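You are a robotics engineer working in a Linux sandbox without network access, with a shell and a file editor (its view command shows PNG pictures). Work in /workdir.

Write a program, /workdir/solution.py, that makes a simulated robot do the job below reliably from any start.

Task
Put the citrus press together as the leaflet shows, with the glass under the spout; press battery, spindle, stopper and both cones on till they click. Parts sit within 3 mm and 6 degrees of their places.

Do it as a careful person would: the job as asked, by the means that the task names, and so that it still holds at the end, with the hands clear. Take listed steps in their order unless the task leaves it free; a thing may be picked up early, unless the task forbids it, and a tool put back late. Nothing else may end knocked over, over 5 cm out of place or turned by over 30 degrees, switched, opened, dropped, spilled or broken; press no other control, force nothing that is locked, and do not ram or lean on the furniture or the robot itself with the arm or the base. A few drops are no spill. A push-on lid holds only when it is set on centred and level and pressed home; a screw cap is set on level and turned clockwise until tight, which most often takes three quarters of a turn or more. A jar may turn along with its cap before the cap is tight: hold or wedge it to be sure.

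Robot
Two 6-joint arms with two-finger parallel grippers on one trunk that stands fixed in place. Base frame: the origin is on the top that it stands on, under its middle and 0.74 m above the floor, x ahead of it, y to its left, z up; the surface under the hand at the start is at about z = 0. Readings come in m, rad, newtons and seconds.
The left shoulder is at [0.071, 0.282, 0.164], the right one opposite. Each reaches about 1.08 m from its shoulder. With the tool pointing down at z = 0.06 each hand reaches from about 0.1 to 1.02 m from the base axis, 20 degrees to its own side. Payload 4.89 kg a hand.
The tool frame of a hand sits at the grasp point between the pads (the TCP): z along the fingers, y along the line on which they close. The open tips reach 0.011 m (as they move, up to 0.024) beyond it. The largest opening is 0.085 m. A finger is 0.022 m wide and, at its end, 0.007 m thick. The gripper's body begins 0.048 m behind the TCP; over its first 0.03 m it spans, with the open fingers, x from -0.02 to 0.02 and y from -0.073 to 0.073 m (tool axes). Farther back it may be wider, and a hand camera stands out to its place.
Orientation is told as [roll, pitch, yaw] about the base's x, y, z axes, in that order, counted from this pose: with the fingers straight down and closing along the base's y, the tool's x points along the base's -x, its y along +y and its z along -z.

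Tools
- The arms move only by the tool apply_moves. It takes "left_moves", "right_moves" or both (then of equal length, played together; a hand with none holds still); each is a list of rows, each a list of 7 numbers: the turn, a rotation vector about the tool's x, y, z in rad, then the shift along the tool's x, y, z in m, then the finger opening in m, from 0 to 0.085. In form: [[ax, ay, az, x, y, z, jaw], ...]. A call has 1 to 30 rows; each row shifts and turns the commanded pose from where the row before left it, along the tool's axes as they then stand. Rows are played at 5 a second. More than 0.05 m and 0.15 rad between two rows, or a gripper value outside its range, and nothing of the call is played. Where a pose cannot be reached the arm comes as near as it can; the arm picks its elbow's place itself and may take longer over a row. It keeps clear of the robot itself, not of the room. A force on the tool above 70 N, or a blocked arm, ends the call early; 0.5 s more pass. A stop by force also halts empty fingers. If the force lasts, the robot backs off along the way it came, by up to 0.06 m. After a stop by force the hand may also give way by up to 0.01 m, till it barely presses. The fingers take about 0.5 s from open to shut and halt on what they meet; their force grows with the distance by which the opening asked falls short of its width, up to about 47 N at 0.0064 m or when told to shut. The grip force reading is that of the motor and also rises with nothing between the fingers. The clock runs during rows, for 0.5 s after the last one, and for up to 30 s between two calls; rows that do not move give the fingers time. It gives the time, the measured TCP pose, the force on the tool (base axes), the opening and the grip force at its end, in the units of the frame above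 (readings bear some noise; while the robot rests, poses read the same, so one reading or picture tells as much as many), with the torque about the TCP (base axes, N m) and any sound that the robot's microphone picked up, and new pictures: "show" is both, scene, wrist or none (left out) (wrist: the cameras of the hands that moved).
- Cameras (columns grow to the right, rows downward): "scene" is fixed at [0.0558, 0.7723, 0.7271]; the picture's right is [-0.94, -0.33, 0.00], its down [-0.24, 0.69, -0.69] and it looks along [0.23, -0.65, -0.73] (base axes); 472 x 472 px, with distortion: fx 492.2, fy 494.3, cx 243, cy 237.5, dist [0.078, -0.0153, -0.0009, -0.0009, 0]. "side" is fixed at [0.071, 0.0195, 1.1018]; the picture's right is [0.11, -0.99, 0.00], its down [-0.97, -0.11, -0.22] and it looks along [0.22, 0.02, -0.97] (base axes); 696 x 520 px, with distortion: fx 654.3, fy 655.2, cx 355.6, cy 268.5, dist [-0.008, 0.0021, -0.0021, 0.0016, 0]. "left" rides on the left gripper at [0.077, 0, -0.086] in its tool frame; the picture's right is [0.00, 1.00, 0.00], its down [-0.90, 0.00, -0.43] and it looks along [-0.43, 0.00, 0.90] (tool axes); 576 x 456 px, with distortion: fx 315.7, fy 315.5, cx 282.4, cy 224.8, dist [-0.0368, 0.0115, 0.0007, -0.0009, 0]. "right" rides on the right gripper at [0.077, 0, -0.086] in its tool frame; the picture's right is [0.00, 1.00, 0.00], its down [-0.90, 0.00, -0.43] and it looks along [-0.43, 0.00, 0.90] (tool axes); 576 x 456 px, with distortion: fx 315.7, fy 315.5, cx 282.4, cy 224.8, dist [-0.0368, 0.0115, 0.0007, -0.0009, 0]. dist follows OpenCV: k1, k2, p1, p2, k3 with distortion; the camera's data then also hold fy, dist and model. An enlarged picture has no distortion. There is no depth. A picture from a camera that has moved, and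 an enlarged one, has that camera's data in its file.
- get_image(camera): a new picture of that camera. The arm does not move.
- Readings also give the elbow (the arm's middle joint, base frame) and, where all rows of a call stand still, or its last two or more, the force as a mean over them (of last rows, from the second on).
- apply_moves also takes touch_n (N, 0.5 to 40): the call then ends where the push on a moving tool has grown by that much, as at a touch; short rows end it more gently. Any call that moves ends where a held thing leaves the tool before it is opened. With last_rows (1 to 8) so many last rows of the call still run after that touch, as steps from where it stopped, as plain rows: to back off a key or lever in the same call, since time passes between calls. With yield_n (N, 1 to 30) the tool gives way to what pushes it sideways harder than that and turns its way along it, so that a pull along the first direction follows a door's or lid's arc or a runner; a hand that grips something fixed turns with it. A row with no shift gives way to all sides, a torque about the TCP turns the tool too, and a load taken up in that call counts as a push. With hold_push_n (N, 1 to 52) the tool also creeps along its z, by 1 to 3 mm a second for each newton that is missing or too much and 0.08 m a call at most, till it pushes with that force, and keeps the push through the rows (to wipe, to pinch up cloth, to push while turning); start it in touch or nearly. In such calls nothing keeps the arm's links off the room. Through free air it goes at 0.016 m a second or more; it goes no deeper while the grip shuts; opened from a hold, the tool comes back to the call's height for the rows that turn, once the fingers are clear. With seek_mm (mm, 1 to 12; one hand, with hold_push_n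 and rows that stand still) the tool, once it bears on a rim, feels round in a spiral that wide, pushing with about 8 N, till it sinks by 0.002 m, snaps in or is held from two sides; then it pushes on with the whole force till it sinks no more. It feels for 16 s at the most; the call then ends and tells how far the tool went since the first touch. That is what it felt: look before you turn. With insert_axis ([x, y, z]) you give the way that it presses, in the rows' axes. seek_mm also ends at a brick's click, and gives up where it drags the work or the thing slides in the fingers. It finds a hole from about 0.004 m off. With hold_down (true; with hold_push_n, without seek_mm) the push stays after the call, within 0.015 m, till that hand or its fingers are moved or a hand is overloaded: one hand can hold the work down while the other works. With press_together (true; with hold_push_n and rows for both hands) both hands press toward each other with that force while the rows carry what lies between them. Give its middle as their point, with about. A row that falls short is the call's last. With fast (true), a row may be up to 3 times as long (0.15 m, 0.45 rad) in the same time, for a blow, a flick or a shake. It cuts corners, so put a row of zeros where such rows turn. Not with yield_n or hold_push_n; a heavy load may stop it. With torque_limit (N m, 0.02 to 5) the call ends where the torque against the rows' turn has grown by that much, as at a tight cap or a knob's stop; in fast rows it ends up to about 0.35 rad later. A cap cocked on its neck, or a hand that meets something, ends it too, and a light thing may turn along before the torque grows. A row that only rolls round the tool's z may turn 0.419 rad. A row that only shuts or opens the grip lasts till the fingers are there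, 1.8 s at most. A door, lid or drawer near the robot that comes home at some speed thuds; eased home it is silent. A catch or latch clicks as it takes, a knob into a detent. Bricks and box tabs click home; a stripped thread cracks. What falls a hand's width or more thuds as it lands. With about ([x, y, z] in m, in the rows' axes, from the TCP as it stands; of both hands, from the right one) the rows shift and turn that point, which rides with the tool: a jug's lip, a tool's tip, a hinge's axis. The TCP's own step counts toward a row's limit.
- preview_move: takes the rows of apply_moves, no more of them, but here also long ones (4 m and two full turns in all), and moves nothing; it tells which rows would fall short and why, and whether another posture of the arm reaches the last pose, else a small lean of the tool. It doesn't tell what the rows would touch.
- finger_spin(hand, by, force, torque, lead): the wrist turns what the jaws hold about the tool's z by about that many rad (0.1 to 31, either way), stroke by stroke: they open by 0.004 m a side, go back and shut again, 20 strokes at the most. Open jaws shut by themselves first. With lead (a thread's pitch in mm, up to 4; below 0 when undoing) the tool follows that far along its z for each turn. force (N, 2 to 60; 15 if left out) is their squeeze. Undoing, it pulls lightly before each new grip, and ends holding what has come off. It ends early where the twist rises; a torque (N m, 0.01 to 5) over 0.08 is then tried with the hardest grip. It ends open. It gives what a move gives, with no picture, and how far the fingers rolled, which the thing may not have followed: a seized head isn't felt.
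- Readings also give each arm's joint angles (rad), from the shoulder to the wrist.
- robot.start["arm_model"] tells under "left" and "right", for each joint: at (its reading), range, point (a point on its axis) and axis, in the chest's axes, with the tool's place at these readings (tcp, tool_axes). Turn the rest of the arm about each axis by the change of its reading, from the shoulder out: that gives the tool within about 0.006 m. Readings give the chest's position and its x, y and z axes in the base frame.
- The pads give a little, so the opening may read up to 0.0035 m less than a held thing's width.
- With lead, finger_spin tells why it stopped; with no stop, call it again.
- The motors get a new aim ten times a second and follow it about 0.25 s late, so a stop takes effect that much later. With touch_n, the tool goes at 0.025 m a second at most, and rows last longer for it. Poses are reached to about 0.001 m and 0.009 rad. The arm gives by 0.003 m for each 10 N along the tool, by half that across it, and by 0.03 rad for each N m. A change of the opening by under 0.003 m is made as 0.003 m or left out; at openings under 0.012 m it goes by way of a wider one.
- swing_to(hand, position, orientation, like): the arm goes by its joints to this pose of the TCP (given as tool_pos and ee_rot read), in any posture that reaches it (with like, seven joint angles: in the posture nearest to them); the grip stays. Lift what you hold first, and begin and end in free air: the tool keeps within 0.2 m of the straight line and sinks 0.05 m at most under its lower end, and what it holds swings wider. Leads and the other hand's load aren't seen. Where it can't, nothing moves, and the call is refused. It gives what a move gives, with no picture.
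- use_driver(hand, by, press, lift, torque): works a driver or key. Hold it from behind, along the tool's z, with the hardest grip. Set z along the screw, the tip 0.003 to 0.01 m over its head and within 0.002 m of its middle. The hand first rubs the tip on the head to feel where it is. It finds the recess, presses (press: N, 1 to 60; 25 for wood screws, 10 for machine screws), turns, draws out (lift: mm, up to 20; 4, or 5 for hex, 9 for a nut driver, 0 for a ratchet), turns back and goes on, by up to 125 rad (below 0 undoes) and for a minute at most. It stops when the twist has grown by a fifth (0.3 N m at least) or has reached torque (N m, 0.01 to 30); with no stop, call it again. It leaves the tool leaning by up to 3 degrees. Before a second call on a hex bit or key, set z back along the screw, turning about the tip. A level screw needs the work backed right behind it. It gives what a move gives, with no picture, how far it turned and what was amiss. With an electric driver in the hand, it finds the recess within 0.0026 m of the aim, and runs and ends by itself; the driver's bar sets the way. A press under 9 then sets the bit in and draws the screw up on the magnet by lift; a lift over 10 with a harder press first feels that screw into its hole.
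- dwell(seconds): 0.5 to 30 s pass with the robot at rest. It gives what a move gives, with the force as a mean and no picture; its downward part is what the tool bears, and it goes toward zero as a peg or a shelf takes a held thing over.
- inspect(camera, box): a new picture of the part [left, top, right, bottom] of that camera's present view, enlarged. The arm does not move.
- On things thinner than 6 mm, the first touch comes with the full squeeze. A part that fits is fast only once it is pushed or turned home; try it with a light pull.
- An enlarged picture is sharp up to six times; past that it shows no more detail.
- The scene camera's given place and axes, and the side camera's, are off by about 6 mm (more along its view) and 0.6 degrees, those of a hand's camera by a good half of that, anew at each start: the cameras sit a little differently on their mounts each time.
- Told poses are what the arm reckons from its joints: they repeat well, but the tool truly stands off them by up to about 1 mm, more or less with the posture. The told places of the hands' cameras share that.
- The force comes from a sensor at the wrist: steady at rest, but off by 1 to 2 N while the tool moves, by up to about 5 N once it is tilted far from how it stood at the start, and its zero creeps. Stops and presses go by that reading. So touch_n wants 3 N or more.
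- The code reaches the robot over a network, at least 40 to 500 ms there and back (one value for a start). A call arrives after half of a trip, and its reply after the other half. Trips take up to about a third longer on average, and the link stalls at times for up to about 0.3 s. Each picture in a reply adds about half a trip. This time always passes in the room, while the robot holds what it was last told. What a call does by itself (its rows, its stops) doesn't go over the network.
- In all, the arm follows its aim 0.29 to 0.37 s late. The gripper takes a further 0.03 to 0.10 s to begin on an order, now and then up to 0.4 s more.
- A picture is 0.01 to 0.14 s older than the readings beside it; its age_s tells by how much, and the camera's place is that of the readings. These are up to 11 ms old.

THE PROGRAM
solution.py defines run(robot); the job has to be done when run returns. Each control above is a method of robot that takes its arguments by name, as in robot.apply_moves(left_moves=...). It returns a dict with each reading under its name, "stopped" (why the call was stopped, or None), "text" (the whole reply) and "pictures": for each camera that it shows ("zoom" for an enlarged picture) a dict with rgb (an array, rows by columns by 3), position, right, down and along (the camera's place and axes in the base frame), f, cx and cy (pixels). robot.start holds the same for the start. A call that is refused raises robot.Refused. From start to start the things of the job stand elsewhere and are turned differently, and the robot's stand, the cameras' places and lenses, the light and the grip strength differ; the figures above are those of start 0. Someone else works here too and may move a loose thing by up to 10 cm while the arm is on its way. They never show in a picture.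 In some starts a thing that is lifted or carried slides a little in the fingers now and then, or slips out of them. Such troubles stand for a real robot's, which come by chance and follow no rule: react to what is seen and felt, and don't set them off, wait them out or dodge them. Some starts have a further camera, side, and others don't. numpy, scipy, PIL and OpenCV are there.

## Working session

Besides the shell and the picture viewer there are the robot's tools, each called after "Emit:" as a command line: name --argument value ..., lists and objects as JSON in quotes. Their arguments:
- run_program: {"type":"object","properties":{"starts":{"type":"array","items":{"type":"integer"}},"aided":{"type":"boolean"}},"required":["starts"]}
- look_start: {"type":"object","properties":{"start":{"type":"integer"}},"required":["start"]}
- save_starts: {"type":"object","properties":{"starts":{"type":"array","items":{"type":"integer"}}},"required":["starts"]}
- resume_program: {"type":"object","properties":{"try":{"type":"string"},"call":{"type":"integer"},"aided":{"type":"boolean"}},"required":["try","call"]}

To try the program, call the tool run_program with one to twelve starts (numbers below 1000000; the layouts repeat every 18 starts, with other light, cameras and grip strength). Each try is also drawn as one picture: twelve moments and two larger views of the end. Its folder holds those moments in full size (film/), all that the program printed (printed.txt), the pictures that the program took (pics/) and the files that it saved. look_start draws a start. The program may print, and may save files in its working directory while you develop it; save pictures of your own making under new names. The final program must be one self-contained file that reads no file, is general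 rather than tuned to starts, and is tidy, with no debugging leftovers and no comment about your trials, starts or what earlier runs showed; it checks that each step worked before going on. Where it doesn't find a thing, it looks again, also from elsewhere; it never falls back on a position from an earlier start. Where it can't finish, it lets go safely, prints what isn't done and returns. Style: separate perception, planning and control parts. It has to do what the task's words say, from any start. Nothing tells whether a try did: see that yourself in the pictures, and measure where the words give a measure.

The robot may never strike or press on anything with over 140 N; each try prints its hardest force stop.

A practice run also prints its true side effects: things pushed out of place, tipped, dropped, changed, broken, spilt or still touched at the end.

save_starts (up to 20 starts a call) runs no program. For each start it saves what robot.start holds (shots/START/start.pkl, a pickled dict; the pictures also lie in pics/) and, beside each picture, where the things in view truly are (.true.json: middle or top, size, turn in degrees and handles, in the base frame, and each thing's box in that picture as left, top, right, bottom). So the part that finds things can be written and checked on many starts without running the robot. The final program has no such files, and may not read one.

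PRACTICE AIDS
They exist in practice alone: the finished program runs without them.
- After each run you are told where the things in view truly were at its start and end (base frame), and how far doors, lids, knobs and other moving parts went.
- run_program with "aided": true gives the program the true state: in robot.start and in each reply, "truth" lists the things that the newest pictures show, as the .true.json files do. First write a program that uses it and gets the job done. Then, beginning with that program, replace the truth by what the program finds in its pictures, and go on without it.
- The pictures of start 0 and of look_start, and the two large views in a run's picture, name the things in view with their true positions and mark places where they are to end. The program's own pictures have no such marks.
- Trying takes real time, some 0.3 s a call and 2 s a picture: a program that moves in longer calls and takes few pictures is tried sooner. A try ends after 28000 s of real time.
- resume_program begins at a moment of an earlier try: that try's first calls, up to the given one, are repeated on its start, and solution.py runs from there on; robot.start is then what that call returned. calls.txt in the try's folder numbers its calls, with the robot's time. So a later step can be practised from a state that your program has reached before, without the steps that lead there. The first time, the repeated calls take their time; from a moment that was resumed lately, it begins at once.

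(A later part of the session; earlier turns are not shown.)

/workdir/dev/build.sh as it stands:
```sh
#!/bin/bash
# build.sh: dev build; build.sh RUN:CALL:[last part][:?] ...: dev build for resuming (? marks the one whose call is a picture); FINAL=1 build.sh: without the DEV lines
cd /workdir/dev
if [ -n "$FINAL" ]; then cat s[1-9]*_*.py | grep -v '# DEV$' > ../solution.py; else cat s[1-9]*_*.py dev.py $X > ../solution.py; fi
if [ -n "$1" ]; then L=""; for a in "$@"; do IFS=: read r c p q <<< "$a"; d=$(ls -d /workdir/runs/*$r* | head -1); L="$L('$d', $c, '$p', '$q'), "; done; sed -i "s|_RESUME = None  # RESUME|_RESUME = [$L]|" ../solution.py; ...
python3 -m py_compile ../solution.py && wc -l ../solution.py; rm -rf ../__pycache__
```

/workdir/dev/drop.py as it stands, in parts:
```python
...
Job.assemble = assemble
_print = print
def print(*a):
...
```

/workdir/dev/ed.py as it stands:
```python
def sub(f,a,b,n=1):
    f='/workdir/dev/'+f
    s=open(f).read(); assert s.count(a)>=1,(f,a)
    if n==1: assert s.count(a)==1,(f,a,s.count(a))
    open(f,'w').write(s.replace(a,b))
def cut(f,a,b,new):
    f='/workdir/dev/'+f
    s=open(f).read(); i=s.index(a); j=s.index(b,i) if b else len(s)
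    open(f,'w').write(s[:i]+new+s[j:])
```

Emit:
run_program --starts '[108,109,110,111,112,113]' --aided true

```text
start 108: the program crashed; ended at 2 s after 1 calls; force stops 0; side effects: none; picture: runs/041_start108/film.png
truly, at the start (base frame, m): citrus press base middle [0.329, 0.014, 0.053], turned -7.0 degrees; drip dish middle [0.242, -0.261, 0.015], turned 147.0 degrees; juice glass middle [0.441, -0.306, 0.044], turned -12.0 degrees; seal ring middle [0.215, 0.329, 0.011], turned 4.0 degrees; juice collector middle [0.385, 0.251, 0.025], turned 179.0 degrees; pulp sieve middle [0.361, 0.415, 0.022], turned -14.0 degrees; dust cover middle [0.393, -0.17, 0.039], turned -87.0 degrees; battery middle [0.243, -0.358, 0.018], turned 102.0 degrees; drive spindle middle [0.403, 0.171, 0.016], turned 16.0 degrees; spout stopper middle [0.231, 0.206, 0.02], turned -63.0 degrees; small cone middle [0.214, -0.151, 0.027], turned 98.0 degrees; large cone middle [0.352, -0.334, 0.032], turned -99.0 degrees; citrus press leaflet middle [0.609, 0.02, 0.133], turned -93.0 degrees; citrus press parts board middle [0.345, 0.307, 0.011], turned -91.0 degrees; citrus press parts board middle [0.336, -0.259, 0.004], turned -87.0 degrees
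truly, at the end (base frame, m): citrus press base middle [0.329, 0.014, 0.053], turned -7.0 degrees; drip dish middle [0.242, -0.261, 0.015], turned 147.0 degrees; juice glass middle [0.441, -0.306, 0.044], turned -12.0 degrees; seal ring middle [0.215, 0.329, 0.011], turned 4.0 degrees; juice collector middle [0.385, 0.251, 0.025], turned 179.0 degrees; pulp sieve middle [0.361, 0.415, 0.022], turned -14.0 degrees; dust cover middle [0.393, -0.17, 0.039], turned -87.0 degrees; battery middle [0.243, -0.358, 0.018], turned 102.0 degrees; drive spindle middle [0.403, 0.171, 0.016], turned 16.0 degrees; spout stopper middle [0.231, 0.206, 0.02], turned -63.0 degrees; small cone middle [0.214, -0.151, 0.027], turned 98.0 degrees; large cone middle [0.352, -0.334, 0.032], turned -99.0 degrees; citrus press leaflet middle [0.609, 0.02, 0.133], turned -93.0 degrees; citrus press parts board middle [0.336, -0.259, 0.004], turned -87.0 degrees
Traceback (most recent call last):
  File "solution.py", line 2521, in run
    job.rig.unfold()
    ~~~~~~~~~~~~~~^^
  File "solution.py", line 1950, in unfold
    arm.line(shifted(arm.pose, 0.1 * Z))
    ~~~~~~~~^^^^^^^^^^^^^^^^^^^^^^^^^^^^
  File "solution.py", line 1856, in line
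    return self.play([between(self.aim, goal, (k + 1) / count) for k in range(count)], **options)
           ~~~~~~~~~^^^^^^^^^^^^^^^^^^^^^^^^^^^^^^^^^^^^^^^^^^^^^^^^^^^^^^^^^^^^^^^^^^^^^^^^^^^^^
  File "solution.py", line 1844, in play
    trace(self, rows, options, reply)  # DEV
    ~~~~~^^^^^^^^^^^^^^^^^^^^^^^^^^^^
  File "solution.py", line 2585, in trace
    print(_N[1], arm.hand, len(rows), {k: v for k, v in options.items() if k != "insert_axis"}, "jaw %.1f open %.1f grip %.0f" % (arm.jaw / MM, arm.opening / MM, reply[arm.hand + "_grip_force"]),
    ~~~~~^^^^^^^^^^^^^^^^^^^^^^^^^^^^^^^^^^^^^^^^^^^^^^^^^^^^^^^^^^^^^^^^^^^^^^^^^^^^^^^^^^^^^^^^^^^^^^^^^^^^^^^^^^^^^^^^^^^^^^^^^^^^^^^^^^^^^^^^^^^^^^^^^^^^^^^^^^^^^^^^^^^^^^^^^^^^^^^^^^^^^^^^^^
TypeError: print() got an unexpected keyword argument 'file'

start 109: the program crashed; ended at 1 s after 1 calls; force stops 0; side effects: none; picture: runs/041_start109/film.png
truly, at the start (base frame, m): citrus press base middle [0.325, 0.033, 0.053], turned -167.0 degrees; drip dish middle [0.293, -0.297, 0.015], turned 75.0 degrees; juice glass middle [0.422, -0.375, 0.044], turned -23.0 degrees; seal ring middle [0.252, 0.217, 0.013], turned 5.0 degrees; juice collector middle [0.375, 0.241, 0.025], turned -101.0 degrees; pulp sieve middle [0.352, 0.405, 0.022], turned -87.0 degrees; dust cover middle [0.405, -0.173, 0.039], turned -92.0 degrees; battery middle [0.197, -0.347, 0.016], turned 178.0 degrees; drive spindle middle [0.227, 0.363, 0.016], turned -124.0 degrees; spout stopper middle [0.244, 0.169, 0.02], turned 50.0 degrees; small cone middle [0.239, -0.189, 0.027], turned 168.0 degrees; large cone middle [0.438, -0.274, 0.032], turned -98.0 degrees; citrus press leaflet middle [0.611, 0.083,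 0.133], turned -85.0 degrees; citrus press parts board middle [0.34, -0.257, 0.004], turned -92.0 degrees; citrus press parts board middle [0.338, 0.302, 0.011], turned -88.0 degrees
truly, at the end (base frame, m): citrus press base middle [0.325, 0.033, 0.053], turned -167.0 degrees; drip dish middle [0.293, -0.297, 0.015], turned 75.0 degrees; juice glass middle [0.422, -0.375, 0.044], turned -23.0 degrees; seal ring middle [0.252, 0.217, 0.013], turned 5.0 degrees; juice collector middle [0.375, 0.241, 0.025], turned -101.0 degrees; pulp sieve middle [0.352, 0.405, 0.022], turned -87.0 degrees; dust cover middle [0.405, -0.173, 0.039], turned -92.0 degrees; battery middle [0.197, -0.347, 0.016], turned 178.0 degrees; drive spindle middle [0.227, 0.363, 0.016], turned -124.0 degrees; spout stopper middle [0.244, 0.169, 0.02], turned 50.0 degrees; small cone middle [0.239, -0.189, 0.027], turned 168.0 degrees; large cone middle [0.438, -0.274, 0.032], turned -98.0 degrees; citrus press leaflet middle [0.611, 0.083, 0.133], turned -85.0 degrees; citrus press parts board middle [0.34, -0.257, 0.004], turned -92.0 degrees
Traceback (most recent call last):
  File "solution.py", line 2521, in run
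    job.rig.unfold()
    ~~~~~~~~~~~~~~^^
  File "solution.py", line 1950, in unfold
    arm.line(shifted(arm.pose, 0.1 * Z))
    ~~~~~~~~^^^^^^^^^^^^^^^^^^^^^^^^^^^^
  File "solution.py", line 1856, in line
    return self.play([between(self.aim, goal, (k + 1) / count) for k in range(count)], **options)
           ~~~~~~~~~^^^^^^^^^^^^^^^^^^^^^^^^^^^^^^^^^^^^^^^^^^^^^^^^^^^^^^^^^^^^^^^^^^^^^^^^^^^^^
  File "solution.py", line 1844, in play
    trace(self, rows, options, reply)  # DEV
    ~~~~~^^^^^^^^^^^^^^^^^^^^^^^^^^^^
  File "solution.py", line 2585, in trace
    print(_N[1], arm.hand, len(rows), {k: v for k, v in options.items() if k != "insert_axis"}, "jaw %.1f open %.1f grip %.0f" % (arm.jaw / MM, arm.opening / MM, reply[arm.hand + "_grip_force"]),
    ~~~~~^^^^^^^^^^^^^^^^^^^^^^^^^^^^^^^^^^^^^^^^^^^^^^^^^^^^^^^^^^^^^^^^^^^^^^^^^^^^^^^^^^^^^^^^^^^^^^^^^^^^^^^^^^^^^^^^^^^^^^^^^^^^^^^^^^^^^^^^^^^^^^^^^^^^^^^^^^^^^^^^^^^^^^^^^^^^^^^^^^^^^^^^^^
TypeError: print() got an unexpected keyword argument 'file'

start 110: the program crashed; ended at 2 s after 1 calls; force stops 0; side effects: none; picture: runs/041_start110/film.png
truly, at the start (base frame, m): citrus press base middle [0.303, -0.091, 0.053], turned -92.0 degrees; drip dish middle [0.249, -0.386, 0.015], turned -171.0 degrees; juice glass middle [0.357, -0.493, 0.044], turned -9.0 degrees; seal ring middle [0.207, 0.077, 0.012], turned -97.0 degrees; juice collector middle [0.378, 0.137, 0.025], turned 179.0 degrees; pulp sieve middle [0.385, 0.276, 0.022], turned -91.0 degrees; dust cover middle [0.402, -0.291, 0.039], turned -90.0 degrees; battery middle [0.453, -0.47, 0.018], turned -47.0 degrees; drive spindle middle [0.261, 0.17, 0.016], turned 94.0 degrees; spout stopper middle [0.285,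 0.254, 0.02], turned 92.0 degrees; small cone middle [0.261, -0.305, 0.027], turned 85.0 degrees; large cone middle [0.359, -0.406, 0.032], turned -24.0 degrees; citrus press leaflet middle [0.595, -0.113, 0.133], turned -94.0 degrees; citrus press parts board middle [0.338, 0.193, 0.011], turned -91.0 degrees; citrus press parts board middle [0.34, -0.377, 0.004], turned -90.0 degrees
truly, at the end (base frame, m): citrus press base middle [0.303, -0.091, 0.053], turned -92.0 degrees; drip dish middle [0.249, -0.386, 0.015], turned -171.0 degrees; juice glass middle [0.357, -0.493, 0.044], turned -9.0 degrees; seal ring middle [0.207, 0.077, 0.012], turned -97.0 degrees; juice collector middle [0.378, 0.137, 0.025], turned 179.0 degrees; pulp sieve middle [0.385, 0.276, 0.022], turned -91.0 degrees; dust cover middle [0.402, -0.291, 0.039], turned -90.0 degrees; battery middle [0.453, -0.47, 0.018], turned -47.0 degrees; drive spindle middle [0.261, 0.17, 0.016], turned 94.0 degrees; spout stopper middle [0.285, 0.254, 0.02], turned 92.0 degrees; small cone middle [0.261, -0.305, 0.027], turned 85.0 degrees; large cone middle [0.359, -0.406, 0.032], turned -24.0 degrees; citrus press leaflet middle [0.595, -0.113, 0.133], turned -94.0 degrees; citrus press parts board middle [0.34, -0.377, 0.004], turned -90.0 degrees
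Traceback (most recent call last):
  File "solution.py", line 2521, in run
    job.rig.unfold()
    ~~~~~~~~~~~~~~^^
  File "solution.py", line 1950, in unfold
    arm.line(shifted(arm.pose, 0.1 * Z))
    ~~~~~~~~^^^^^^^^^^^^^^^^^^^^^^^^^^^^
  File "solution.py", line 1856, in line
    return self.play([between(self.aim, goal, (k + 1) / count) for k in range(count)], **options)
           ~~~~~~~~~^^^^^^^^^^^^^^^^^^^^^^^^^^^^^^^^^^^^^^^^^^^^^^^^^^^^^^^^^^^^^^^^^^^^^^^^^^^^^
  File "solution.py", line 1844, in play
    trace(self, rows, options, reply)  # DEV
    ~~~~~^^^^^^^^^^^^^^^^^^^^^^^^^^^^
  File "solution.py", line 2585, in trace
    print(_N[1], arm.hand, len(rows), {k: v for k, v in options.items() if k != "insert_axis"}, "jaw %.1f open %.1f grip %.0f" % (arm.jaw / MM, arm.opening / MM, reply[arm.hand + "_grip_force"]),
    ~~~~~^^^^^^^^^^^^^^^^^^^^^^^^^^^^^^^^^^^^^^^^^^^^^^^^^^^^^^^^^^^^^^^^^^^^^^^^^^^^^^^^^^^^^^^^^^^^^^^^^^^^^^^^^^^^^^^^^^^^^^^^^^^^^^^^^^^^^^^^^^^^^^^^^^^^^^^^^^^^^^^^^^^^^^^^^^^^^^^^^^^^^^^^^^
TypeError: print() got an unexpected keyword argument 'file'

start 111: the program crashed; ended at 1 s after 1 calls; force stops 0; side effects: none; picture: runs/041_start111/film.png
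truly, at the start (base frame, m): citrus press base middle [0.317, -0.087, 0.053], turned -86.0 degrees; drip dish middle [0.245, -0.425, 0.015], turned -81.0 degrees; juice glass middle [0.447, -0.443, 0.044], turned -91.0 degrees; seal ring middle [0.277, 0.317, 0.013], turned 17.0 degrees; juice collector middle [0.382, 0.152, 0.025], turned 180.0 degrees; pulp sieve middle [0.408, 0.32, 0.022], turned 101.0 degrees; dust cover middle [0.402, -0.291, 0.039], turned -90.0 degrees; battery middle [0.227, -0.296, 0.018], turned 173.0 degrees; drive spindle middle [0.279, 0.235, 0.016], turned -99.0 degrees; spout stopper middle [0.269, 0.157, 0.02], turned 164.0 degrees; small cone middle [0.301, -0.261, 0.027], turned -63.0 degrees; large cone middle [0.365, -0.392, 0.032], turned -90.0 degrees; citrus press leaflet middle [0.623, -0.082, 0.133], turned -88.0 degrees; citrus press parts board middle [0.34, 0.207, 0.011], turned -90.0 degrees
truly, at the end (base frame, m): citrus press base middle [0.317, -0.087, 0.053], turned -86.0 degrees; drip dish middle [0.245, -0.425, 0.015], turned -81.0 degrees; juice glass middle [0.447, -0.443, 0.044], turned -91.0 degrees; seal ring middle [0.277, 0.317, 0.013], turned 17.0 degrees; juice collector middle [0.382, 0.152, 0.025], turned 180.0 degrees; pulp sieve middle [0.408, 0.32, 0.022], turned 101.0 degrees; dust cover middle [0.402, -0.291, 0.039], turned -90.0 degrees; battery middle [0.227, -0.296, 0.018], turned 173.0 degrees; drive spindle middle [0.279, 0.235, 0.016], turned -99.0 degrees; spout stopper middle [0.269, 0.157, 0.02], turned 164.0 degrees; small cone middle [0.301, -0.261, 0.027], turned -63.0 degrees; large cone middle [0.365, -0.392, 0.032], turned -90.0 degrees; citrus press leaflet middle [0.623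, -0.082, 0.133], turned -88.0 degrees
Traceback (most recent call last):
  File "solution.py", line 2521, in run
    job.rig.unfold()
    ~~~~~~~~~~~~~~^^
  File "solution.py", line 1950, in unfold
    arm.line(shifted(arm.pose, 0.1 * Z))
    ~~~~~~~~^^^^^^^^^^^^^^^^^^^^^^^^^^^^
  File "solution.py", line 1856, in line
    return self.play([between(self.aim, goal, (k + 1) / count) for k in range(count)], **options)
           ~~~~~~~~~^^^^^^^^^^^^^^^^^^^^^^^^^^^^^^^^^^^^^^^^^^^^^^^^^^^^^^^^^^^^^^^^^^^^^^^^^^^^^
  File "solution.py", line 1844, in play
    trace(self, rows, options, reply)  # DEV
    ~~~~~^^^^^^^^^^^^^^^^^^^^^^^^^^^^
  File "solution.py", line 2585, in trace
    print(_N[1], arm.hand, len(rows), {k: v for k, v in options.items() if k != "insert_axis"}, "jaw %.1f open %.1f grip %.0f" % (arm.jaw / MM, arm.opening / MM, reply[arm.hand + "_grip_force"]),
    ~~~~~^^^^^^^^^^^^^^^^^^^^^^^^^^^^^^^^^^^^^^^^^^^^^^^^^^^^^^^^^^^^^^^^^^^^^^^^^^^^^^^^^^^^^^^^^^^^^^^^^^^^^^^^^^^^^^^^^^^^^^^^^^^^^^^^^^^^^^^^^^^^^^^^^^^^^^^^^^^^^^^^^^^^^^^^^^^^^^^^^^^^^^^^^^
TypeError: print() got an unexpected keyword argument 'file'

start 112: the program crashed; ended at 2 s after 1 calls; force stops 0; side effects: none; picture: runs/041_start112/film.png
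truly, at the start (base frame, m): citrus press base middle [0.278, -0.084, 0.053], turned -79.0 degrees; drip dish middle [0.218, -0.402, 0.015], turned -90.0 degrees; juice glass middle [0.427, -0.462, 0.042], turned 32.0 degrees; seal ring middle [0.158, 0.295, 0.01], turned 155.0 degrees; juice collector middle [0.332, 0.152, 0.025], turned 180.0 degrees; pulp sieve middle [0.404, 0.306, 0.022], turned -126.0 degrees; dust cover middle [0.335, -0.288, 0.039], turned 92.0 degrees; battery middle [0.27, -0.473, 0.018], turned 44.0 degrees; drive spindle middle [0.447, 0.031, 0.008], turned 133.0 degrees; spout stopper middle [0.243, 0.252, 0.02], turned 172.0 degrees; small cone middle [0.229, -0.304, 0.027], turned -127.0 degrees; large cone middle [0.315, -0.392, 0.032], turned -90.0 degrees; citrus press leaflet middle [0.565, -0.004, 0.133], turned -92.0 degrees; citrus press parts board middle [0.29, 0.207, 0.011], turned -90.0 degrees
truly, at the end (base frame, m): citrus press base middle [0.278, -0.084, 0.053], turned -79.0 degrees; drip dish middle [0.218, -0.402, 0.015], turned -90.0 degrees; juice glass middle [0.427, -0.462, 0.042], turned 32.0 degrees; seal ring middle [0.158, 0.295, 0.01], turned 155.0 degrees; juice collector middle [0.332, 0.152, 0.025], turned 180.0 degrees; pulp sieve middle [0.404, 0.306, 0.022], turned -126.0 degrees; dust cover middle [0.335, -0.288, 0.039], turned 92.0 degrees; battery middle [0.27, -0.473, 0.018], turned 44.0 degrees; drive spindle middle [0.447, 0.031, 0.008], turned 133.0 degrees; spout stopper middle [0.243, 0.252, 0.02], turned 172.0 degrees; small cone middle [0.229, -0.304, 0.027], turned -127.0 degrees; large cone middle [0.315, -0.392, 0.032], turned -90.0 degrees; citrus press leaflet middle [0.565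, -0.004, 0.133], turned -92.0 degrees
Traceback (most recent call last):
  File "solution.py", line 2521, in run
    job.rig.unfold()
    ~~~~~~~~~~~~~~^^
  File "solution.py", line 1950, in unfold
    arm.line(shifted(arm.pose, 0.1 * Z))
    ~~~~~~~~^^^^^^^^^^^^^^^^^^^^^^^^^^^^
  File "solution.py", line 1856, in line
    return self.play([between(self.aim, goal, (k + 1) / count) for k in range(count)], **options)
           ~~~~~~~~~^^^^^^^^^^^^^^^^^^^^^^^^^^^^^^^^^^^^^^^^^^^^^^^^^^^^^^^^^^^^^^^^^^^^^^^^^^^^^
  File "solution.py", line 1844, in play
    trace(self, rows, options, reply)  # DEV
    ~~~~~^^^^^^^^^^^^^^^^^^^^^^^^^^^^
  File "solution.py", line 2585, in trace
    print(_N[1], arm.hand, len(rows), {k: v for k, v in options.items() if k != "insert_axis"}, "jaw %.1f open %.1f grip %.0f" % (arm.jaw / MM, arm.opening / MM, reply[arm.hand + "_grip_force"]),
    ~~~~~^^^^^^^^^^^^^^^^^^^^^^^^^^^^^^^^^^^^^^^^^^^^^^^^^^^^^^^^^^^^^^^^^^^^^^^^^^^^^^^^^^^^^^^^^^^^^^^^^^^^^^^^^^^^^^^^^^^^^^^^^^^^^^^^^^^^^^^^^^^^^^^^^^^^^^^^^^^^^^^^^^^^^^^^^^^^^^^^^^^^^^^^^^
TypeError: print() got an unexpected keyword argument 'file'

start 113: the program crashed; ended at 2 s after 1 calls; force stops 0; side effects: none; picture: runs/041_start113/film.png
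truly, at the start (base frame, m): citrus press base middle [0.273, -0.115, 0.053], turned 165.0 degrees; drip dish middle [0.242, -0.454, 0.015], turned 23.0 degrees; juice glass middle [0.452, -0.537, 0.044], turned -123.0 degrees; seal ring middle [0.447, -0.015, 0.005], turned -26.0 degrees; juice collector middle [0.381, 0.102, 0.025], turned -180.0 degrees; pulp sieve middle [0.408, 0.256, 0.022], turned -5.0 degrees; dust cover middle [0.402, -0.36, 0.039], turned 119.0 degrees; battery middle [0.252, -0.536, 0.018], turned -165.0 degrees; drive spindle middle [0.211, 0.255, 0.014], turned -171.0 degrees; spout stopper middle [0.207, 0.025, 0.012], turned -140.0 degrees; small cone middle [0.219, -0.316, 0.027], turned -33.0 degrees; large cone middle [0.344, -0.486, 0.032], turned 180.0 degrees; citrus press leaflet middle [0.606, -0.173, 0.133], turned -85.0 degrees; citrus press parts board middle [0.34, 0.157, 0.011], turned -90.0 degrees
truly, at the end (base frame, m): citrus press base middle [0.273, -0.115, 0.053], turned 165.0 degrees; drip dish middle [0.242, -0.454, 0.015], turned 23.0 degrees; juice glass middle [0.452, -0.537, 0.044], turned -123.0 degrees; seal ring middle [0.447, -0.015, 0.005], turned -26.0 degrees; juice collector middle [0.381, 0.102, 0.025], turned -180.0 degrees; pulp sieve middle [0.408, 0.256, 0.022], turned -5.0 degrees; dust cover middle [0.402, -0.36, 0.039], turned 119.0 degrees; battery middle [0.252, -0.536, 0.018], turned -165.0 degrees; drive spindle middle [0.211, 0.255, 0.014], turned -171.0 degrees; spout stopper middle [0.207, 0.025, 0.012], turned -140.0 degrees; small cone middle [0.219, -0.316, 0.027], turned -33.0 degrees; large cone middle [0.344, -0.486, 0.032], turned 180.0 degrees; citrus press leaflet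 middle [0.606, -0.173, 0.133], turned -85.0 degrees
Traceback (most recent call last):
  File "solution.py", line 2521, in run
    job.rig.unfold()
    ~~~~~~~~~~~~~~^^
  File "solution.py", line 1950, in unfold
    arm.line(shifted(arm.pose, 0.1 * Z))
    ~~~~~~~~^^^^^^^^^^^^^^^^^^^^^^^^^^^^
  File "solution.py", line 1856, in line
    return self.play([between(self.aim, goal, (k + 1) / count) for k in range(count)], **options)
           ~~~~~~~~~^^^^^^^^^^^^^^^^^^^^^^^^^^^^^^^^^^^^^^^^^^^^^^^^^^^^^^^^^^^^^^^^^^^^^^^^^^^^^
  File "solution.py", line 1844, in play
    trace(self, rows, options, reply)  # DEV
    ~~~~~^^^^^^^^^^^^^^^^^^^^^^^^^^^^
  File "solution.py", line 2585, in trace
    print(_N[1], arm.hand, len(rows), {k: v for k, v in options.items() if k != "insert_axis"}, "jaw %.1f open %.1f grip %.0f" % (arm.jaw / MM, arm.opening / MM, reply[arm.hand + "_grip_force"]),
    ~~~~~^^^^^^^^^^^^^^^^^^^^^^^^^^^^^^^^^^^^^^^^^^^^^^^^^^^^^^^^^^^^^^^^^^^^^^^^^^^^^^^^^^^^^^^^^^^^^^^^^^^^^^^^^^^^^^^^^^^^^^^^^^^^^^^^^^^^^^^^^^^^^^^^^^^^^^^^^^^^^^^^^^^^^^^^^^^^^^^^^^^^^^^^^^
TypeError: print() got an unexpected keyword argument 'file'
```

```bash
cd /workdir/dev; python3 - <<'E'
from ed import *
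cut('drop.py','_print = print',None,'')
E
tail -5 drop.py; X=drop.py ./build.sh; rm -rf ../runs/041_*; df -h /workdir | tail -1
```

```text
        log("FAILED", part.name); print("FAILED", part.name); _failed.add(part.name)
        if self.rig.loaded: self.withdraw()
        return part.name not in ("collector", "spindle")
    return True
Job.assemble = assemble
2628 ../solution.py
/dev/vda        252G  7.6G   74G  10% /
```

Emit:
run_program --starts '[108,109,110,111,112,113]' --aided true

```text
start 108: the program ran to its end; ended at 1706 s after 817 calls; force stops 0; side effects: none; picture: runs/042_start108/film.png
truly, at the start (base frame, m): citrus press base middle [0.329, 0.014, 0.053], turned -7.0 degrees; drip dish middle [0.242, -0.261, 0.015], turned 147.0 degrees; juice glass middle [0.441, -0.306, 0.044], turned -12.0 degrees; seal ring middle [0.215, 0.329, 0.011], turned 4.0 degrees; juice collector middle [0.385, 0.251, 0.025], turned 179.0 degrees; pulp sieve middle [0.361, 0.415, 0.022], turned -14.0 degrees; dust cover middle [0.393, -0.17, 0.039], turned -87.0 degrees; battery middle [0.243, -0.358, 0.018], turned 102.0 degrees; drive spindle middle [0.403, 0.171, 0.016], turned 16.0 degrees; spout stopper middle [0.231, 0.206, 0.02], turned -63.0 degrees; small cone middle [0.214, -0.151, 0.027], turned 98.0 degrees; large cone middle [0.352, -0.334, 0.032], turned -99.0 degrees; citrus press leaflet middle [0.609, 0.02, 0.133], turned -93.0 degrees; citrus press parts board middle [0.345, 0.307, 0.011], turned -91.0 degrees; citrus press parts board middle [0.336, -0.259, 0.004], turned -87.0 degrees
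truly, at the end (base frame, m): citrus press base middle [0.329, 0.014, 0.053], turned -7.0 degrees; drip dish middle [0.406, 0.005, 0.019], turned 5.0 degrees; juice glass middle [0.408, 0.005, 0.051], turned -14.0 degrees; seal ring middle [0.308, 0.017, 0.105], turned 34.0 degrees; juice collector middle [0.325, 0.015, 0.117], turned -6.0 degrees; pulp sieve middle [0.308, 0.016, 0.134], turned -50.0 degrees; dust cover middle [0.308, 0.016, 0.168], turned -32.0 degrees; battery middle [0.232, 0.026, 0.047], turned 173.0 degrees; drive spindle middle [0.308, 0.017, 0.119], turned -77.0 degrees; spout stopper middle [0.388, 0.008, 0.115], turned -77.0 degrees; small cone middle [0.308, 0.017, 0.146], turned -8.0 degrees; large cone middle [0.308, 0.017, 0.154], turned -7.0 degrees
battery: stopped in row 18 (right hand): the held thing left the tool; the commanded pose is now th
battery: dropped
drip dish: dropped
glass: dropped
spindle: dropped
seal ring: dropped
collector: dropped
stopper: dropped
sieve: stopped in row 1 (left hand): the held thing left the tool; the commanded pose is now the 
sieve: dropped
small cone: dropped
large cone: dropped
dust cover: dropped
The press is put together.

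start 109: the program ran to its end; ended at 1926 s after 909 calls; force stops 0; side effects: none; picture: runs/042_start109/film.png
truly, at the start (base frame, m): citrus press base middle [0.325, 0.033, 0.053], turned -167.0 degrees; drip dish middle [0.293, -0.297, 0.015], turned 75.0 degrees; juice glass middle [0.422, -0.375, 0.044], turned -23.0 degrees; seal ring middle [0.252, 0.217, 0.013], turned 5.0 degrees; juice collector middle [0.375, 0.241, 0.025], turned -101.0 degrees; pulp sieve middle [0.352, 0.405, 0.022], turned -87.0 degrees; dust cover middle [0.405, -0.173, 0.039], turned -92.0 degrees; battery middle [0.197, -0.347, 0.016], turned 178.0 degrees; drive spindle middle [0.227, 0.363, 0.016], turned -124.0 degrees; spout stopper middle [0.244, 0.169, 0.02], turned 50.0 degrees; small cone middle [0.239, -0.189, 0.027], turned 168.0 degrees; large cone middle [0.438, -0.274, 0.032], turned -98.0 degrees; citrus press leaflet middle [0.611, 0.083, 0.133], turned -85.0 degrees; citrus press parts board middle [0.34, -0.257, 0.004], turned -92.0 degrees; citrus press parts board middle [0.338, 0.302, 0.011], turned -88.0 degrees
truly, at the end (base frame, m): citrus press base middle [0.325, 0.033, 0.053], turned -167.0 degrees; drip dish middle [0.249, 0.016, 0.019], turned -1.0 degrees; juice glass middle [0.247, 0.015, 0.051], turned 169.0 degrees; seal ring middle [0.346, 0.037, 0.105], turned -55.0 degrees; juice collector middle [0.328, 0.034, 0.117], turned -167.0 degrees; pulp sieve middle [0.344, 0.038, 0.134], turned -114.0 degrees; dust cover middle [0.346, 0.037, 0.168], turned -25.0 degrees; battery middle [0.42, 0.054, 0.047], turned -167.0 degrees; drive spindle middle [0.346, 0.037, 0.119], turned 45.0 degrees; spout stopper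 middle [0.267, 0.02, 0.115], turned -133.0 degrees; small cone middle [0.346, 0.037, 0.145], turned -155.0 degrees; large cone middle [0.346, 0.037, 0.153], turned -122.0 degrees
battery: dropped
battery: stopped in row 3 (right hand): the held thing left the tool; the commanded pose is now the
drip dish: dropped
glass: dropped
spindle: dropped
seal ring: dropped
collector: dropped
stopper: dropped
sieve: dropped
small cone: dropped
large cone: the fingers don't get to it
large cone: dropped
dust cover: dropped
The press is put together.

start 110: the program ran to its end; ended at 1832 s after 818 calls; force stops 0; side effects: citrus bowl was dropped, not set down; citrus lid was dropped, not set down; citrus battery was dropped, not set down; picture: runs/042_start110/film.png
truly, at the start (base frame, m): citrus press base middle [0.303, -0.091, 0.053], turned -92.0 degrees; drip dish middle [0.249, -0.386, 0.015], turned -171.0 degrees; juice glass middle [0.357, -0.493, 0.044], turned -9.0 degrees; seal ring middle [0.207, 0.077, 0.012], turned -97.0 degrees; juice collector middle [0.378, 0.137, 0.025], turned 179.0 degrees; pulp sieve middle [0.385, 0.276, 0.022], turned -91.0 degrees; dust cover middle [0.402, -0.291, 0.039], turned -90.0 degrees; battery middle [0.453, -0.47, 0.018], turned -47.0 degrees; drive spindle middle [0.261, 0.17, 0.016], turned 94.0 degrees; spout stopper middle [0.285, 0.254, 0.02], turned 92.0 degrees; small cone middle [0.261, -0.305, 0.027], turned 85.0 degrees; large cone middle [0.359, -0.406, 0.032], turned -24.0 degrees; citrus press leaflet middle [0.595, -0.113, 0.133], turned -94.0 degrees; citrus press parts board middle [0.338, 0.193, 0.011], turned -91.0 degrees; citrus press parts board middle [0.34, -0.377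, 0.004], turned -90.0 degrees
truly, at the end (base frame, m): citrus press base middle [0.303, -0.091, 0.053], turned -92.0 degrees; drip dish middle [0.299, -0.17, 0.019], turned 80.0 degrees; juice glass middle [0.3, -0.169, 0.051], turned 72.0 degrees; seal ring middle [0.303, -0.07, 0.105], turned -164.0 degrees; juice collector middle [0.303, -0.086, 0.117], turned -91.0 degrees; pulp sieve middle [0.303, -0.07, 0.134], turned -114.0 degrees; dust cover middle [0.303, -0.07, 0.168], turned 177.0 degrees; battery middle [0.306, 0.006, 0.047], turned -92.0 degrees; drive spindle middle [0.303, -0.07, 0.119], turned -143.0 degrees; spout stopper middle [0.302, -0.15, 0.115], turned 153.0 degrees; small cone middle [0.303, -0.07, 0.145], turned 115.0 degrees; large cone middle [0.303, -0.07, 0.153], turned 131.0 degrees
battery: dropped
drip dish: dropped
glass: it isn't where it was
glass: dropped
spindle: dropped
seal ring: dropped
collector: dropped
collector: there is no way to take it as it lay
stopper: dropped
sieve: dropped
small cone: dropped
large cone: dropped
dust cover: dropped
The press is put together.

start 111: the program ran to its end; ended at 1869 s after 896 calls; force stops 0; side effects: none; picture: runs/042_start111/film.png
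truly, at the start (base frame, m): citrus press base middle [0.317, -0.087, 0.053], turned -86.0 degrees; drip dish middle [0.245, -0.425, 0.015], turned -81.0 degrees; juice glass middle [0.447, -0.443, 0.044], turned -91.0 degrees; seal ring middle [0.277, 0.317, 0.013], turned 17.0 degrees; juice collector middle [0.382, 0.152, 0.025], turned 180.0 degrees; pulp sieve middle [0.408, 0.32, 0.022], turned 101.0 degrees; dust cover middle [0.402, -0.291, 0.039], turned -90.0 degrees; battery middle [0.227, -0.296, 0.018], turned 173.0 degrees; drive spindle middle [0.279, 0.235, 0.016], turned -99.0 degrees; spout stopper middle [0.269, 0.157, 0.02], turned 164.0 degrees; small cone middle [0.301, -0.261, 0.027], turned -63.0 degrees; large cone middle [0.365, -0.392, 0.032], turned -90.0 degrees; citrus press leaflet middle [0.623, -0.082, 0.133], turned -88.0 degrees; citrus press parts board middle [0.34, 0.207, 0.011], turned -90.0 degrees
truly, at the end (base frame, m): citrus press base middle [0.317, -0.087, 0.053], turned -86.0 degrees; drip dish middle [0.323, -0.167, 0.019], turned -46.0 degrees; juice glass middle [0.323, -0.165, 0.051], turned 35.0 degrees; seal ring middle [0.316, -0.066, 0.105], turned -23.0 degrees; juice collector middle [0.317, -0.083, 0.117], turned -86.0 degrees; pulp sieve middle [0.316, -0.066, 0.134], turned 55.0 degrees; dust cover middle [0.315, -0.065, 0.168], turned -18.0 degrees; battery middle [0.31, 0.01, 0.047], turned 94.0 degrees; drive spindle middle [0.316, -0.066, 0.119], turned 61.0 degrees; spout stopper middle [0.322, -0.146, 0.115], turned -65.0 degrees; small cone middle [0.316, -0.066, 0.145], turned -88.0 degrees; large cone middle [0.316, -0.066, 0.153], turned 99.0 degrees
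battery: dropped
drip dish: dropped
glass: dropped
spindle: dropped
seal ring: dropped
collector: dropped
collector: it isn't where it was
stopper: dropped
sieve: dropped
small cone: dropped
large cone: dropped
large cone: it isn't where it was
dust cover: dropped
The press is put together.

start 112: the program ran to its end; ended at 3878 s after 1749 calls; force stops 1, the hardest at 79 N; side effects: none; picture: runs/042_start112/film.png
truly, at the start (base frame, m): citrus press base middle [0.278, -0.084, 0.053], turned -79.0 degrees; drip dish middle [0.218, -0.402, 0.015], turned -90.0 degrees; juice glass middle [0.427, -0.462, 0.042], turned 32.0 degrees; seal ring middle [0.158, 0.295, 0.01], turned 155.0 degrees; juice collector middle [0.332, 0.152, 0.025], turned 180.0 degrees; pulp sieve middle [0.404, 0.306, 0.022], turned -126.0 degrees; dust cover middle [0.335, -0.288, 0.039], turned 92.0 degrees; battery middle [0.27, -0.473, 0.018], turned 44.0 degrees; drive spindle middle [0.447, 0.031, 0.008], turned 133.0 degrees; spout stopper middle [0.243, 0.252, 0.02], turned 172.0 degrees; small cone middle [0.229, -0.304, 0.027], turned -127.0 degrees; large cone middle [0.315, -0.392, 0.032], turned -90.0 degrees; citrus press leaflet middle [0.565, -0.004, 0.133], turned -92.0 degrees; citrus press parts board middle [0.29, 0.207, 0.011], turned -90.0 degrees
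truly, at the end (base frame, m): citrus press base middle [0.278, -0.084, 0.053], turned -79.0 degrees; drip dish middle [0.292, -0.162, 0.019], turned -6.0 degrees; juice glass middle [0.456, -0.608, 0.027], turned -103.0 degrees; seal ring middle [0.274, -0.062, 0.105], turned 41.0 degrees; juice collector middle [0.278, -0.079, 0.117], turned -76.0 degrees; pulp sieve middle [0.274, -0.062, 0.134], turned -171.0 degrees; dust cover middle [0.274, -0.062, 0.168], turned -140.0 degrees; battery middle [0.259, 0.012, 0.047], turned 101.0 degrees; drive spindle middle [0.274, -0.063, 0.119], turned 119.0 degrees; spout stopper middle [0.293, -0.141, 0.115], turned 146.0 degrees; small cone middle [0.004, -0.244, 0.017], turned 107.0 degrees; large cone middle [0.271, -0.055, 0.147], turned -75.0 degrees
battery: it has slid in the fingers
battery: there is no way on with this grasp
battery: dropped
battery: stopped in row 3 (right hand): the held thing left the tool; the commanded pose is now the
battery: stopped in row 1 (right hand): the held thing left the tool; the commanded pose is now the
battery: it isn't where it was
drip dish: dropped
glass: it isn't where it was
glass: it isn't to be seen
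glass: it isn't where it was
glass: it isn't to be seen
glass: it isn't where it was
glass: it isn't to be seen
glass: it isn't where it was
glass: it isn't to be seen
FAILED glass
spindle: dropped
seal ring: dropped
seal ring: it has slid in the fingers
collector: dropped
stopper: dropped
sieve: dropped
small cone: dropped
small cone: it isn't to be seen
small cone: it isn't to be seen
small cone: it isn't to be seen
small cone: it isn't to be seen
small cone: it isn't to be seen
small cone: it isn't to be seen
small cone: it isn't to be seen
FAILED small cone
large cone: dropped
large cone: it doesn't click
large cone: it doesn't click
large cone: it doesn't click
large cone: it doesn't click
large cone: it doesn't click
large cone: it doesn't click
large cone: it doesn't click
FAILED large cone
dust cover: dropped
dust cover: it isn't to be seen
Not in place: glass, small cone, large cone

start 113: the program ran to its end; ended at 2092 s after 955 calls; force stops 0; side effects: none; picture: runs/042_start113/film.png
truly, at the start (base frame, m): citrus press base middle [0.273, -0.115, 0.053], turned 165.0 degrees; drip dish middle [0.242, -0.454, 0.015], turned 23.0 degrees; juice glass middle [0.452, -0.537, 0.044], turned -123.0 degrees; seal ring middle [0.447, -0.015, 0.005], turned -26.0 degrees; juice collector middle [0.381, 0.102, 0.025], turned -180.0 degrees; pulp sieve middle [0.408, 0.256, 0.022], turned -5.0 degrees; dust cover middle [0.402, -0.36, 0.039], turned 119.0 degrees; battery middle [0.252, -0.536, 0.018], turned -165.0 degrees; drive spindle middle [0.211, 0.255, 0.014], turned -171.0 degrees; spout stopper middle [0.207, 0.025, 0.012], turned -140.0 degrees; small cone middle [0.219, -0.316, 0.027], turned -33.0 degrees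; large cone middle [0.344, -0.486, 0.032], turned 180.0 degrees; citrus press leaflet middle [0.606, -0.173, 0.133], turned -85.0 degrees; citrus press parts board middle [0.34, 0.157, 0.011], turned -90.0 degrees
truly, at the end (base frame, m): citrus press base middle [0.273, -0.115, 0.053], turned 165.0 degrees; drip dish middle [0.196, -0.094, 0.019], turned -96.0 degrees; juice glass middle [0.197, -0.093, 0.051], turned -109.0 degrees; seal ring middle [0.293, -0.12, 0.105], turned -62.0 degrees; juice collector middle [0.276, -0.116, 0.117], turned 167.0 degrees; pulp sieve middle [0.292, -0.12, 0.134], turned -28.0 degrees; dust cover middle [0.293, -0.12, 0.168], turned 17.0 degrees; battery middle [0.367, -0.14, 0.047], turned 165.0 degrees; drive spindle middle [0.293, -0.12, 0.119], turned 180.0 degrees; spout stopper middle [0.195, -0.104, 0.033], turned 104.0 degrees; small cone middle [0.293, -0.12, 0.145], turned -68.0 degrees; large cone middle [0.293, -0.12, 0.153], turned -112.0 degrees
battery: dropped
drip dish: dropped
glass: dropped
spindle: dropped
seal ring: dropped
collector: dropped
stopper: dropped
stopper: it isn't to be seen
stopper: it isn't where it was
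stopper: it isn't to be seen
stopper: it isn't where it was
stopper: it isn't to be seen
stopper: it isn't where it was
stopper: it isn't to be seen
FAILED stopper
sieve: dropped
small cone: dropped
large cone: dropped
dust cover: dropped
dust cover: it has slid in the fingers
Not in place: stopper
```

```bash
cd /workdir/runs; sed -n '/===== battery/,/===== spindle/p' 042_start112/log.txt | grep -v " @$" | grep -v " base 0\.[0-9]* [0-9]* d" | cut -c1-150 | tail -n +15; grep -n -v "touch" 042_start112/trace.txt | grep "stopped" | cut -c1-260
```

```text
  45    74 dust cover 0.54 [ 335.3 -288.2    8.3] tilt 0.0 yaw 0.0
  45    74 spindle 0.38 [467.2  56.4  10.7] tilt 96.0 yaw 30.7
  45    74 glass 0.49 [160.7 630.5  79. ] tilt 144.7 yaw 90.0
  51   114 close look 0.66 [ 290.3 -448.1   18.4] tilt 90.0 yaw -129.0 d[-0.3 -0.2  0. ] r[-0. -0.  0.]
  51   114 plan right 8.0 w40 open 55 tilt 30/30 rest [ 470. -482.   10.] tilt 90.0 yaw -125.1
  55   128 pre-grasp 0.68 d[ 0.2 -0.  -0.1] r[-0. -0. -0.]
  62   142 in hand 0.70 75 d[ 10.1   0.4 -11.2] r[ 1.  -6.2 -0.3]
  62   142 SETBACK it has slid in the fingers 
  65   160 down at [-0.63  0.87  2.59] force [-0.2  0.   1.1]
  67   164 SETBACK there is no way on with this grasp 
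  77   184 settled 0.67 [ 289.6 -446.    18.2] tilt 90.0 yaw -128.4
  77   184 close look 0.63 [ 289.6 -446.    18.2] tilt 90.0 yaw -128.4 d[  2.2   4.  -17.5] r[-4.4  4.   0.7]
  77   184 plan right 8.0 w40 open 55 tilt 30/30 rest [ 470. -482.   10.] tilt 90.0 yaw -125.1
  81   200 pre-grasp 0.70 d[ 0.1  0.3 -0.1] r[0. 0. 0.]
  86   208 DROP 9 18 [ 412.7 -449.7  122.7] tilt 103.9 yaw -21.9
  86   208 SETBACK dropped 
  96   228 search 0.52 [ 408.9 -445.5   18.5] tilt 90.0 yaw 159.1
 102   243 settled 0.58 [ 408.8 -445.3   18.3] tilt 90.0 yaw 159.5
 102   243 close look 0.52 [ 408.8 -445.3   18.3] tilt 90.0 yaw 159.5 d[-0.1  0.2 -0.3] r[-0.  0.  0.]
 102   243 plan right 5.9 w40 open 55 tilt 0/0 rest [ 492.6 -427.4   10. ] tilt 90.0 yaw 6.6
 106   257 pre-grasp 0.69 d[ 0.6 -0.2 -0.1] r[-0.  0. -0.]
 109   264 SETBACK stopped in row 3 (right hand): the held thing left the tool; the commanded pose is now the measured one 
 110   265 SETBACK stopped in row 1 (right hand): the held thing left the tool; the commanded pose is now the measured one 
 121   287 search 0.51 [ 406.9 -445.7   18.5] tilt 90.0 yaw 159.1
 127   302 settled 0.59 [ 406.6 -445.7   18.4] tilt 90.0 yaw 158.8
 127   302 close look 0.52 [ 406.6 -445.7   18.4] tilt 90.0 yaw 158.8 d[-0.3 -0.1 -0.1] r[0. 0. 0.]
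 127   302 plan right 6.3 w40 open 55 tilt 0/0 rest [ 492.6 -427.4   10. ] tilt 90.0 yaw 6.6
 131   313 pre-grasp 0.69 d[ 0.5  0.2 -0.1] r[-0.  0.  0.]
 138   325 in hand 0.93 67 d[-0.   0.2  0.1] r[ 0.  -0.1 -0.3]
 140   328 down at [-0.36 -2.42 49.85] force [-0.4 -0.1  2.6]
 149   344 settled 0.01 [ 492.3 -428.4   59.5] tilt 90.0 yaw -132.2
 149   344 close look 0.12 [ 422.1 -398.5   69.6] tilt 93.0 yaw 45.9 d[-70.6  31.5   9.4] r[   3.5 -103.4   64.7]
 149   344 SETBACK it isn't where it was 
 158   361 search 0.47 [ 471.1 -418.    11.6] tilt 84.6 yaw 176.4
 168   389 settled 0.56 [ 470.9 -418.    11.9] tilt 84.9 yaw 178.9
 168   389 close look 0.58 [ 470.9 -418.    11.9] tilt 84.9 yaw 178.9 d[-0.2 -0.1  0.3] r[-0.3 -0.  -0.1]
 168   389 plan right 2.7 w40 open 55 tilt 25/60 rest [ 470. -330.    0.] tilt 0.0 yaw -90.0
 173   409 pre-grasp 0.69 d[-0.2  0.4 -0.4] r[-0.  0. -0.]
 180   422 in hand 0.81 66 d[ 0.2 -0.1  0.7] r[-0.1 -0.1 -0.2]
 182   426 down at [-0.42 -0.28  0.31] force [-0.2 -1.   3.8]
 191   442 settled 0.43 [ 469.8 -330.9    0.5] tilt 0.0 yaw 90.5
 191   442 close look 0.44 [ 469.8 -330.9    0.5] tilt 0.0 yaw 90.5 d[-0.2 -0.8  0.1] r[-0.1  0.4  0.7]
 191   442 plan right 0.7 w40 open 55 tilt 10/10 seat
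 195   452 pre-grasp 0.40 d[ 0.1  0.7 -0.1] r[ 0.   0.  -0.3]
 202   465 in hand 0.53 66 d[0.1 0.1 0.5] r[ 0.1 -0.   0. ]
 205   470 in hand 0.48 37 d[-0.1  0.   0.1] r[-0.  -0.1  0.1]
 207   474 touch at [0.07 1.05 8.81] force [ 1.1  1.2 -6.2]
 208   478 press 15 at [ 0.17  0.65 -0.69] force [-0.1 -0.5  0.2] True
 210   481 ===== drip dish
 217   498 close look 0.78 [ 217.2 -401.9    7.3] tilt 0.0 yaw -0.0 d[-1.1 -0.  -0.6] r[-0. -0.  0.]
 217   498 plan left 3.8 w66 open 81 tilt 8/8 seat
 221   503 pre-grasp 0.79 d[ 0.  -0.2  0.1] r[0. 0. 0.]
 226   512 DROP 21 30 [ 285.7 -248.9   82.3] tilt 8.9 yaw 177.4
 226   512 SETBACK dropped 
 236   535 search 0.88 [ 259.3 -241.8    7.7] tilt 0.0 yaw 120.0
 242   549 close look 0.78 [ 258.8 -242.1    7.4] tilt 0.0 yaw 120.0 d[-0.5 -0.3 -0.3] r[-0.  0.  0.]
 242   549 plan left 2.9 w66 open 81 tilt 0/0 seat
 246   555 pre-grasp 0.75 d[-0.   0.1 -0.1] r[-0.  0.  0.]
 254   574 in hand 0.76 226 d[ 0.   0.2 -0.1] r[0.1 0.  0. ]
 257   579 in hand 0.72 224 d[ 0.2 -0.1 -0.3] r[-0.   0.2 -0. ]
 259   582 touch at [-0.4  -0.61 -0.31] force [-0.2  0.9  1.1]
 268   596 seated 0.76 [100.7  -0.8  11.6] tilt 0.3 yaw 0.0
 268   596 ===== glass
 277   627 settled 0.08 [156.7 630.3  77. ] tilt 150.2 yaw 89.6
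 277   627 close look 0.23 [ 97.5 637.8  24.2] tilt 85.3 yaw -0.1 d[-63.2   7.4 -54.8] r[-46.2 -46.3  81.1]
 277   627 SETBACK it isn't where it was 
 286   640 search 0.31 [109.4 470.9  73.9] tilt 144.0 yaw -0.1
 286   640 SETBACK it isn't to be seen 
 324   711 base 0.58 [273.7 -62.6   0.1] tilt 0.0 yaw -78.9
 324   711 spindle 0.55 [470.2  52.4  10.2] tilt 96.0 yaw 15.4
 324   711 glass 0.40 [414.2 626.   80.1] tilt 146.1 yaw 90.0
 334   758 settled 0.05 [409.7 625.   80.2] tilt 151.3 yaw 88.8
 334   758 close look 0.16 [377.3 681.2  42.5] tilt 106.4 yaw 83.5 d[-36.9  55.2 -37.6] r[-39.7  -1.5  -1.2]
 334   758 SETBACK it isn't where it was 
 343   771 search 0.29 [647.6 585.6  73.5] tilt 144.0 yaw -0.1
 343   771 SETBACK it isn't to be seen 
 380   839 base 0.62 [274.  -62.7   0.2] tilt 0.0 yaw -78.9
 380   839 spindle 0.60 [469.2  52.6  11.6] tilt 96.0 yaw 28.7
 380   839 glass 0.48 [174.5 625.9  80.4] tilt 146.6 yaw 90.0
 390   894 settled 0.06 [175.9 625.9  83.2] tilt 153.4 yaw 89.8
 390   894 close look 0.23 [221.6 637.   29. ] tilt 92.6 yaw -1.2 d[ 47.1  11.1 -51.5] r[-41.8  42.6 -83.8]
 390   894 SETBACK it isn't where it was 
 399   907 search 0.30 [ 69.3 474.   14.9] tilt 32.9 yaw 1.9
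 399   907 SETBACK it isn't to be seen 
 436   977 base 0.58 [273.8 -62.6   0.1] tilt 0.0 yaw -78.8
 436   977 spindle 0.51 [466.9  56.   10.5] tilt 95.4 yaw 47.5
 436   977 glass 0.35 [114.2 411.2  12.7] tilt 27.7 yaw -59.8
 437  1011 close look 0.00 [120.9 396.    8.6] tilt 0.0 yaw -60.5 d[  6.8 -15.2  -4.1] r[-25.3 -11.3  -0. ]
 437  1011 SETBACK it isn't where it was 
 446  1028 search 0.31 [128.3 451.4  12. ] tilt 34.2 yaw -150.4
 446  1028 SETBACK it isn't to be seen 
 446  1028 FAILED glass
 446  1028 ===== spindle
80:109 right 3 {} jaw 30.0 open 30.4 grip 0 pos [ 358.8 -427.3   55.2] err [-0.99 -0.28 -0.61] F [ 0.2  0.4 -0.8] {'stopped': 'stopped in row 3 (right hand): the held thing left the tool; the commanded pose is now the measured one'}
81:110 right 5 {} jaw 30.0 open 30.4 grip 0 pos [ 373.6 -433.9   89.9] err [ -10.66    2.51 -164.99] F [-0.3  0.  -0.8] {'stopped': 'stopped in row 1 (right hand): the held thing left the tool; the commanded pose is now the measured one'}
103:139 right 3 {} jaw 30.0 open 40.0 grip 47 pos [ 454.8 -467.    74.9] err [-0.16 -1.82 27.55] F [-1.   0.   5.4] {'stopped': 'stopped in row 3 (right hand): the force on the tool passed its limit at 79 N (the readings are from after the stop); the commanded
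```

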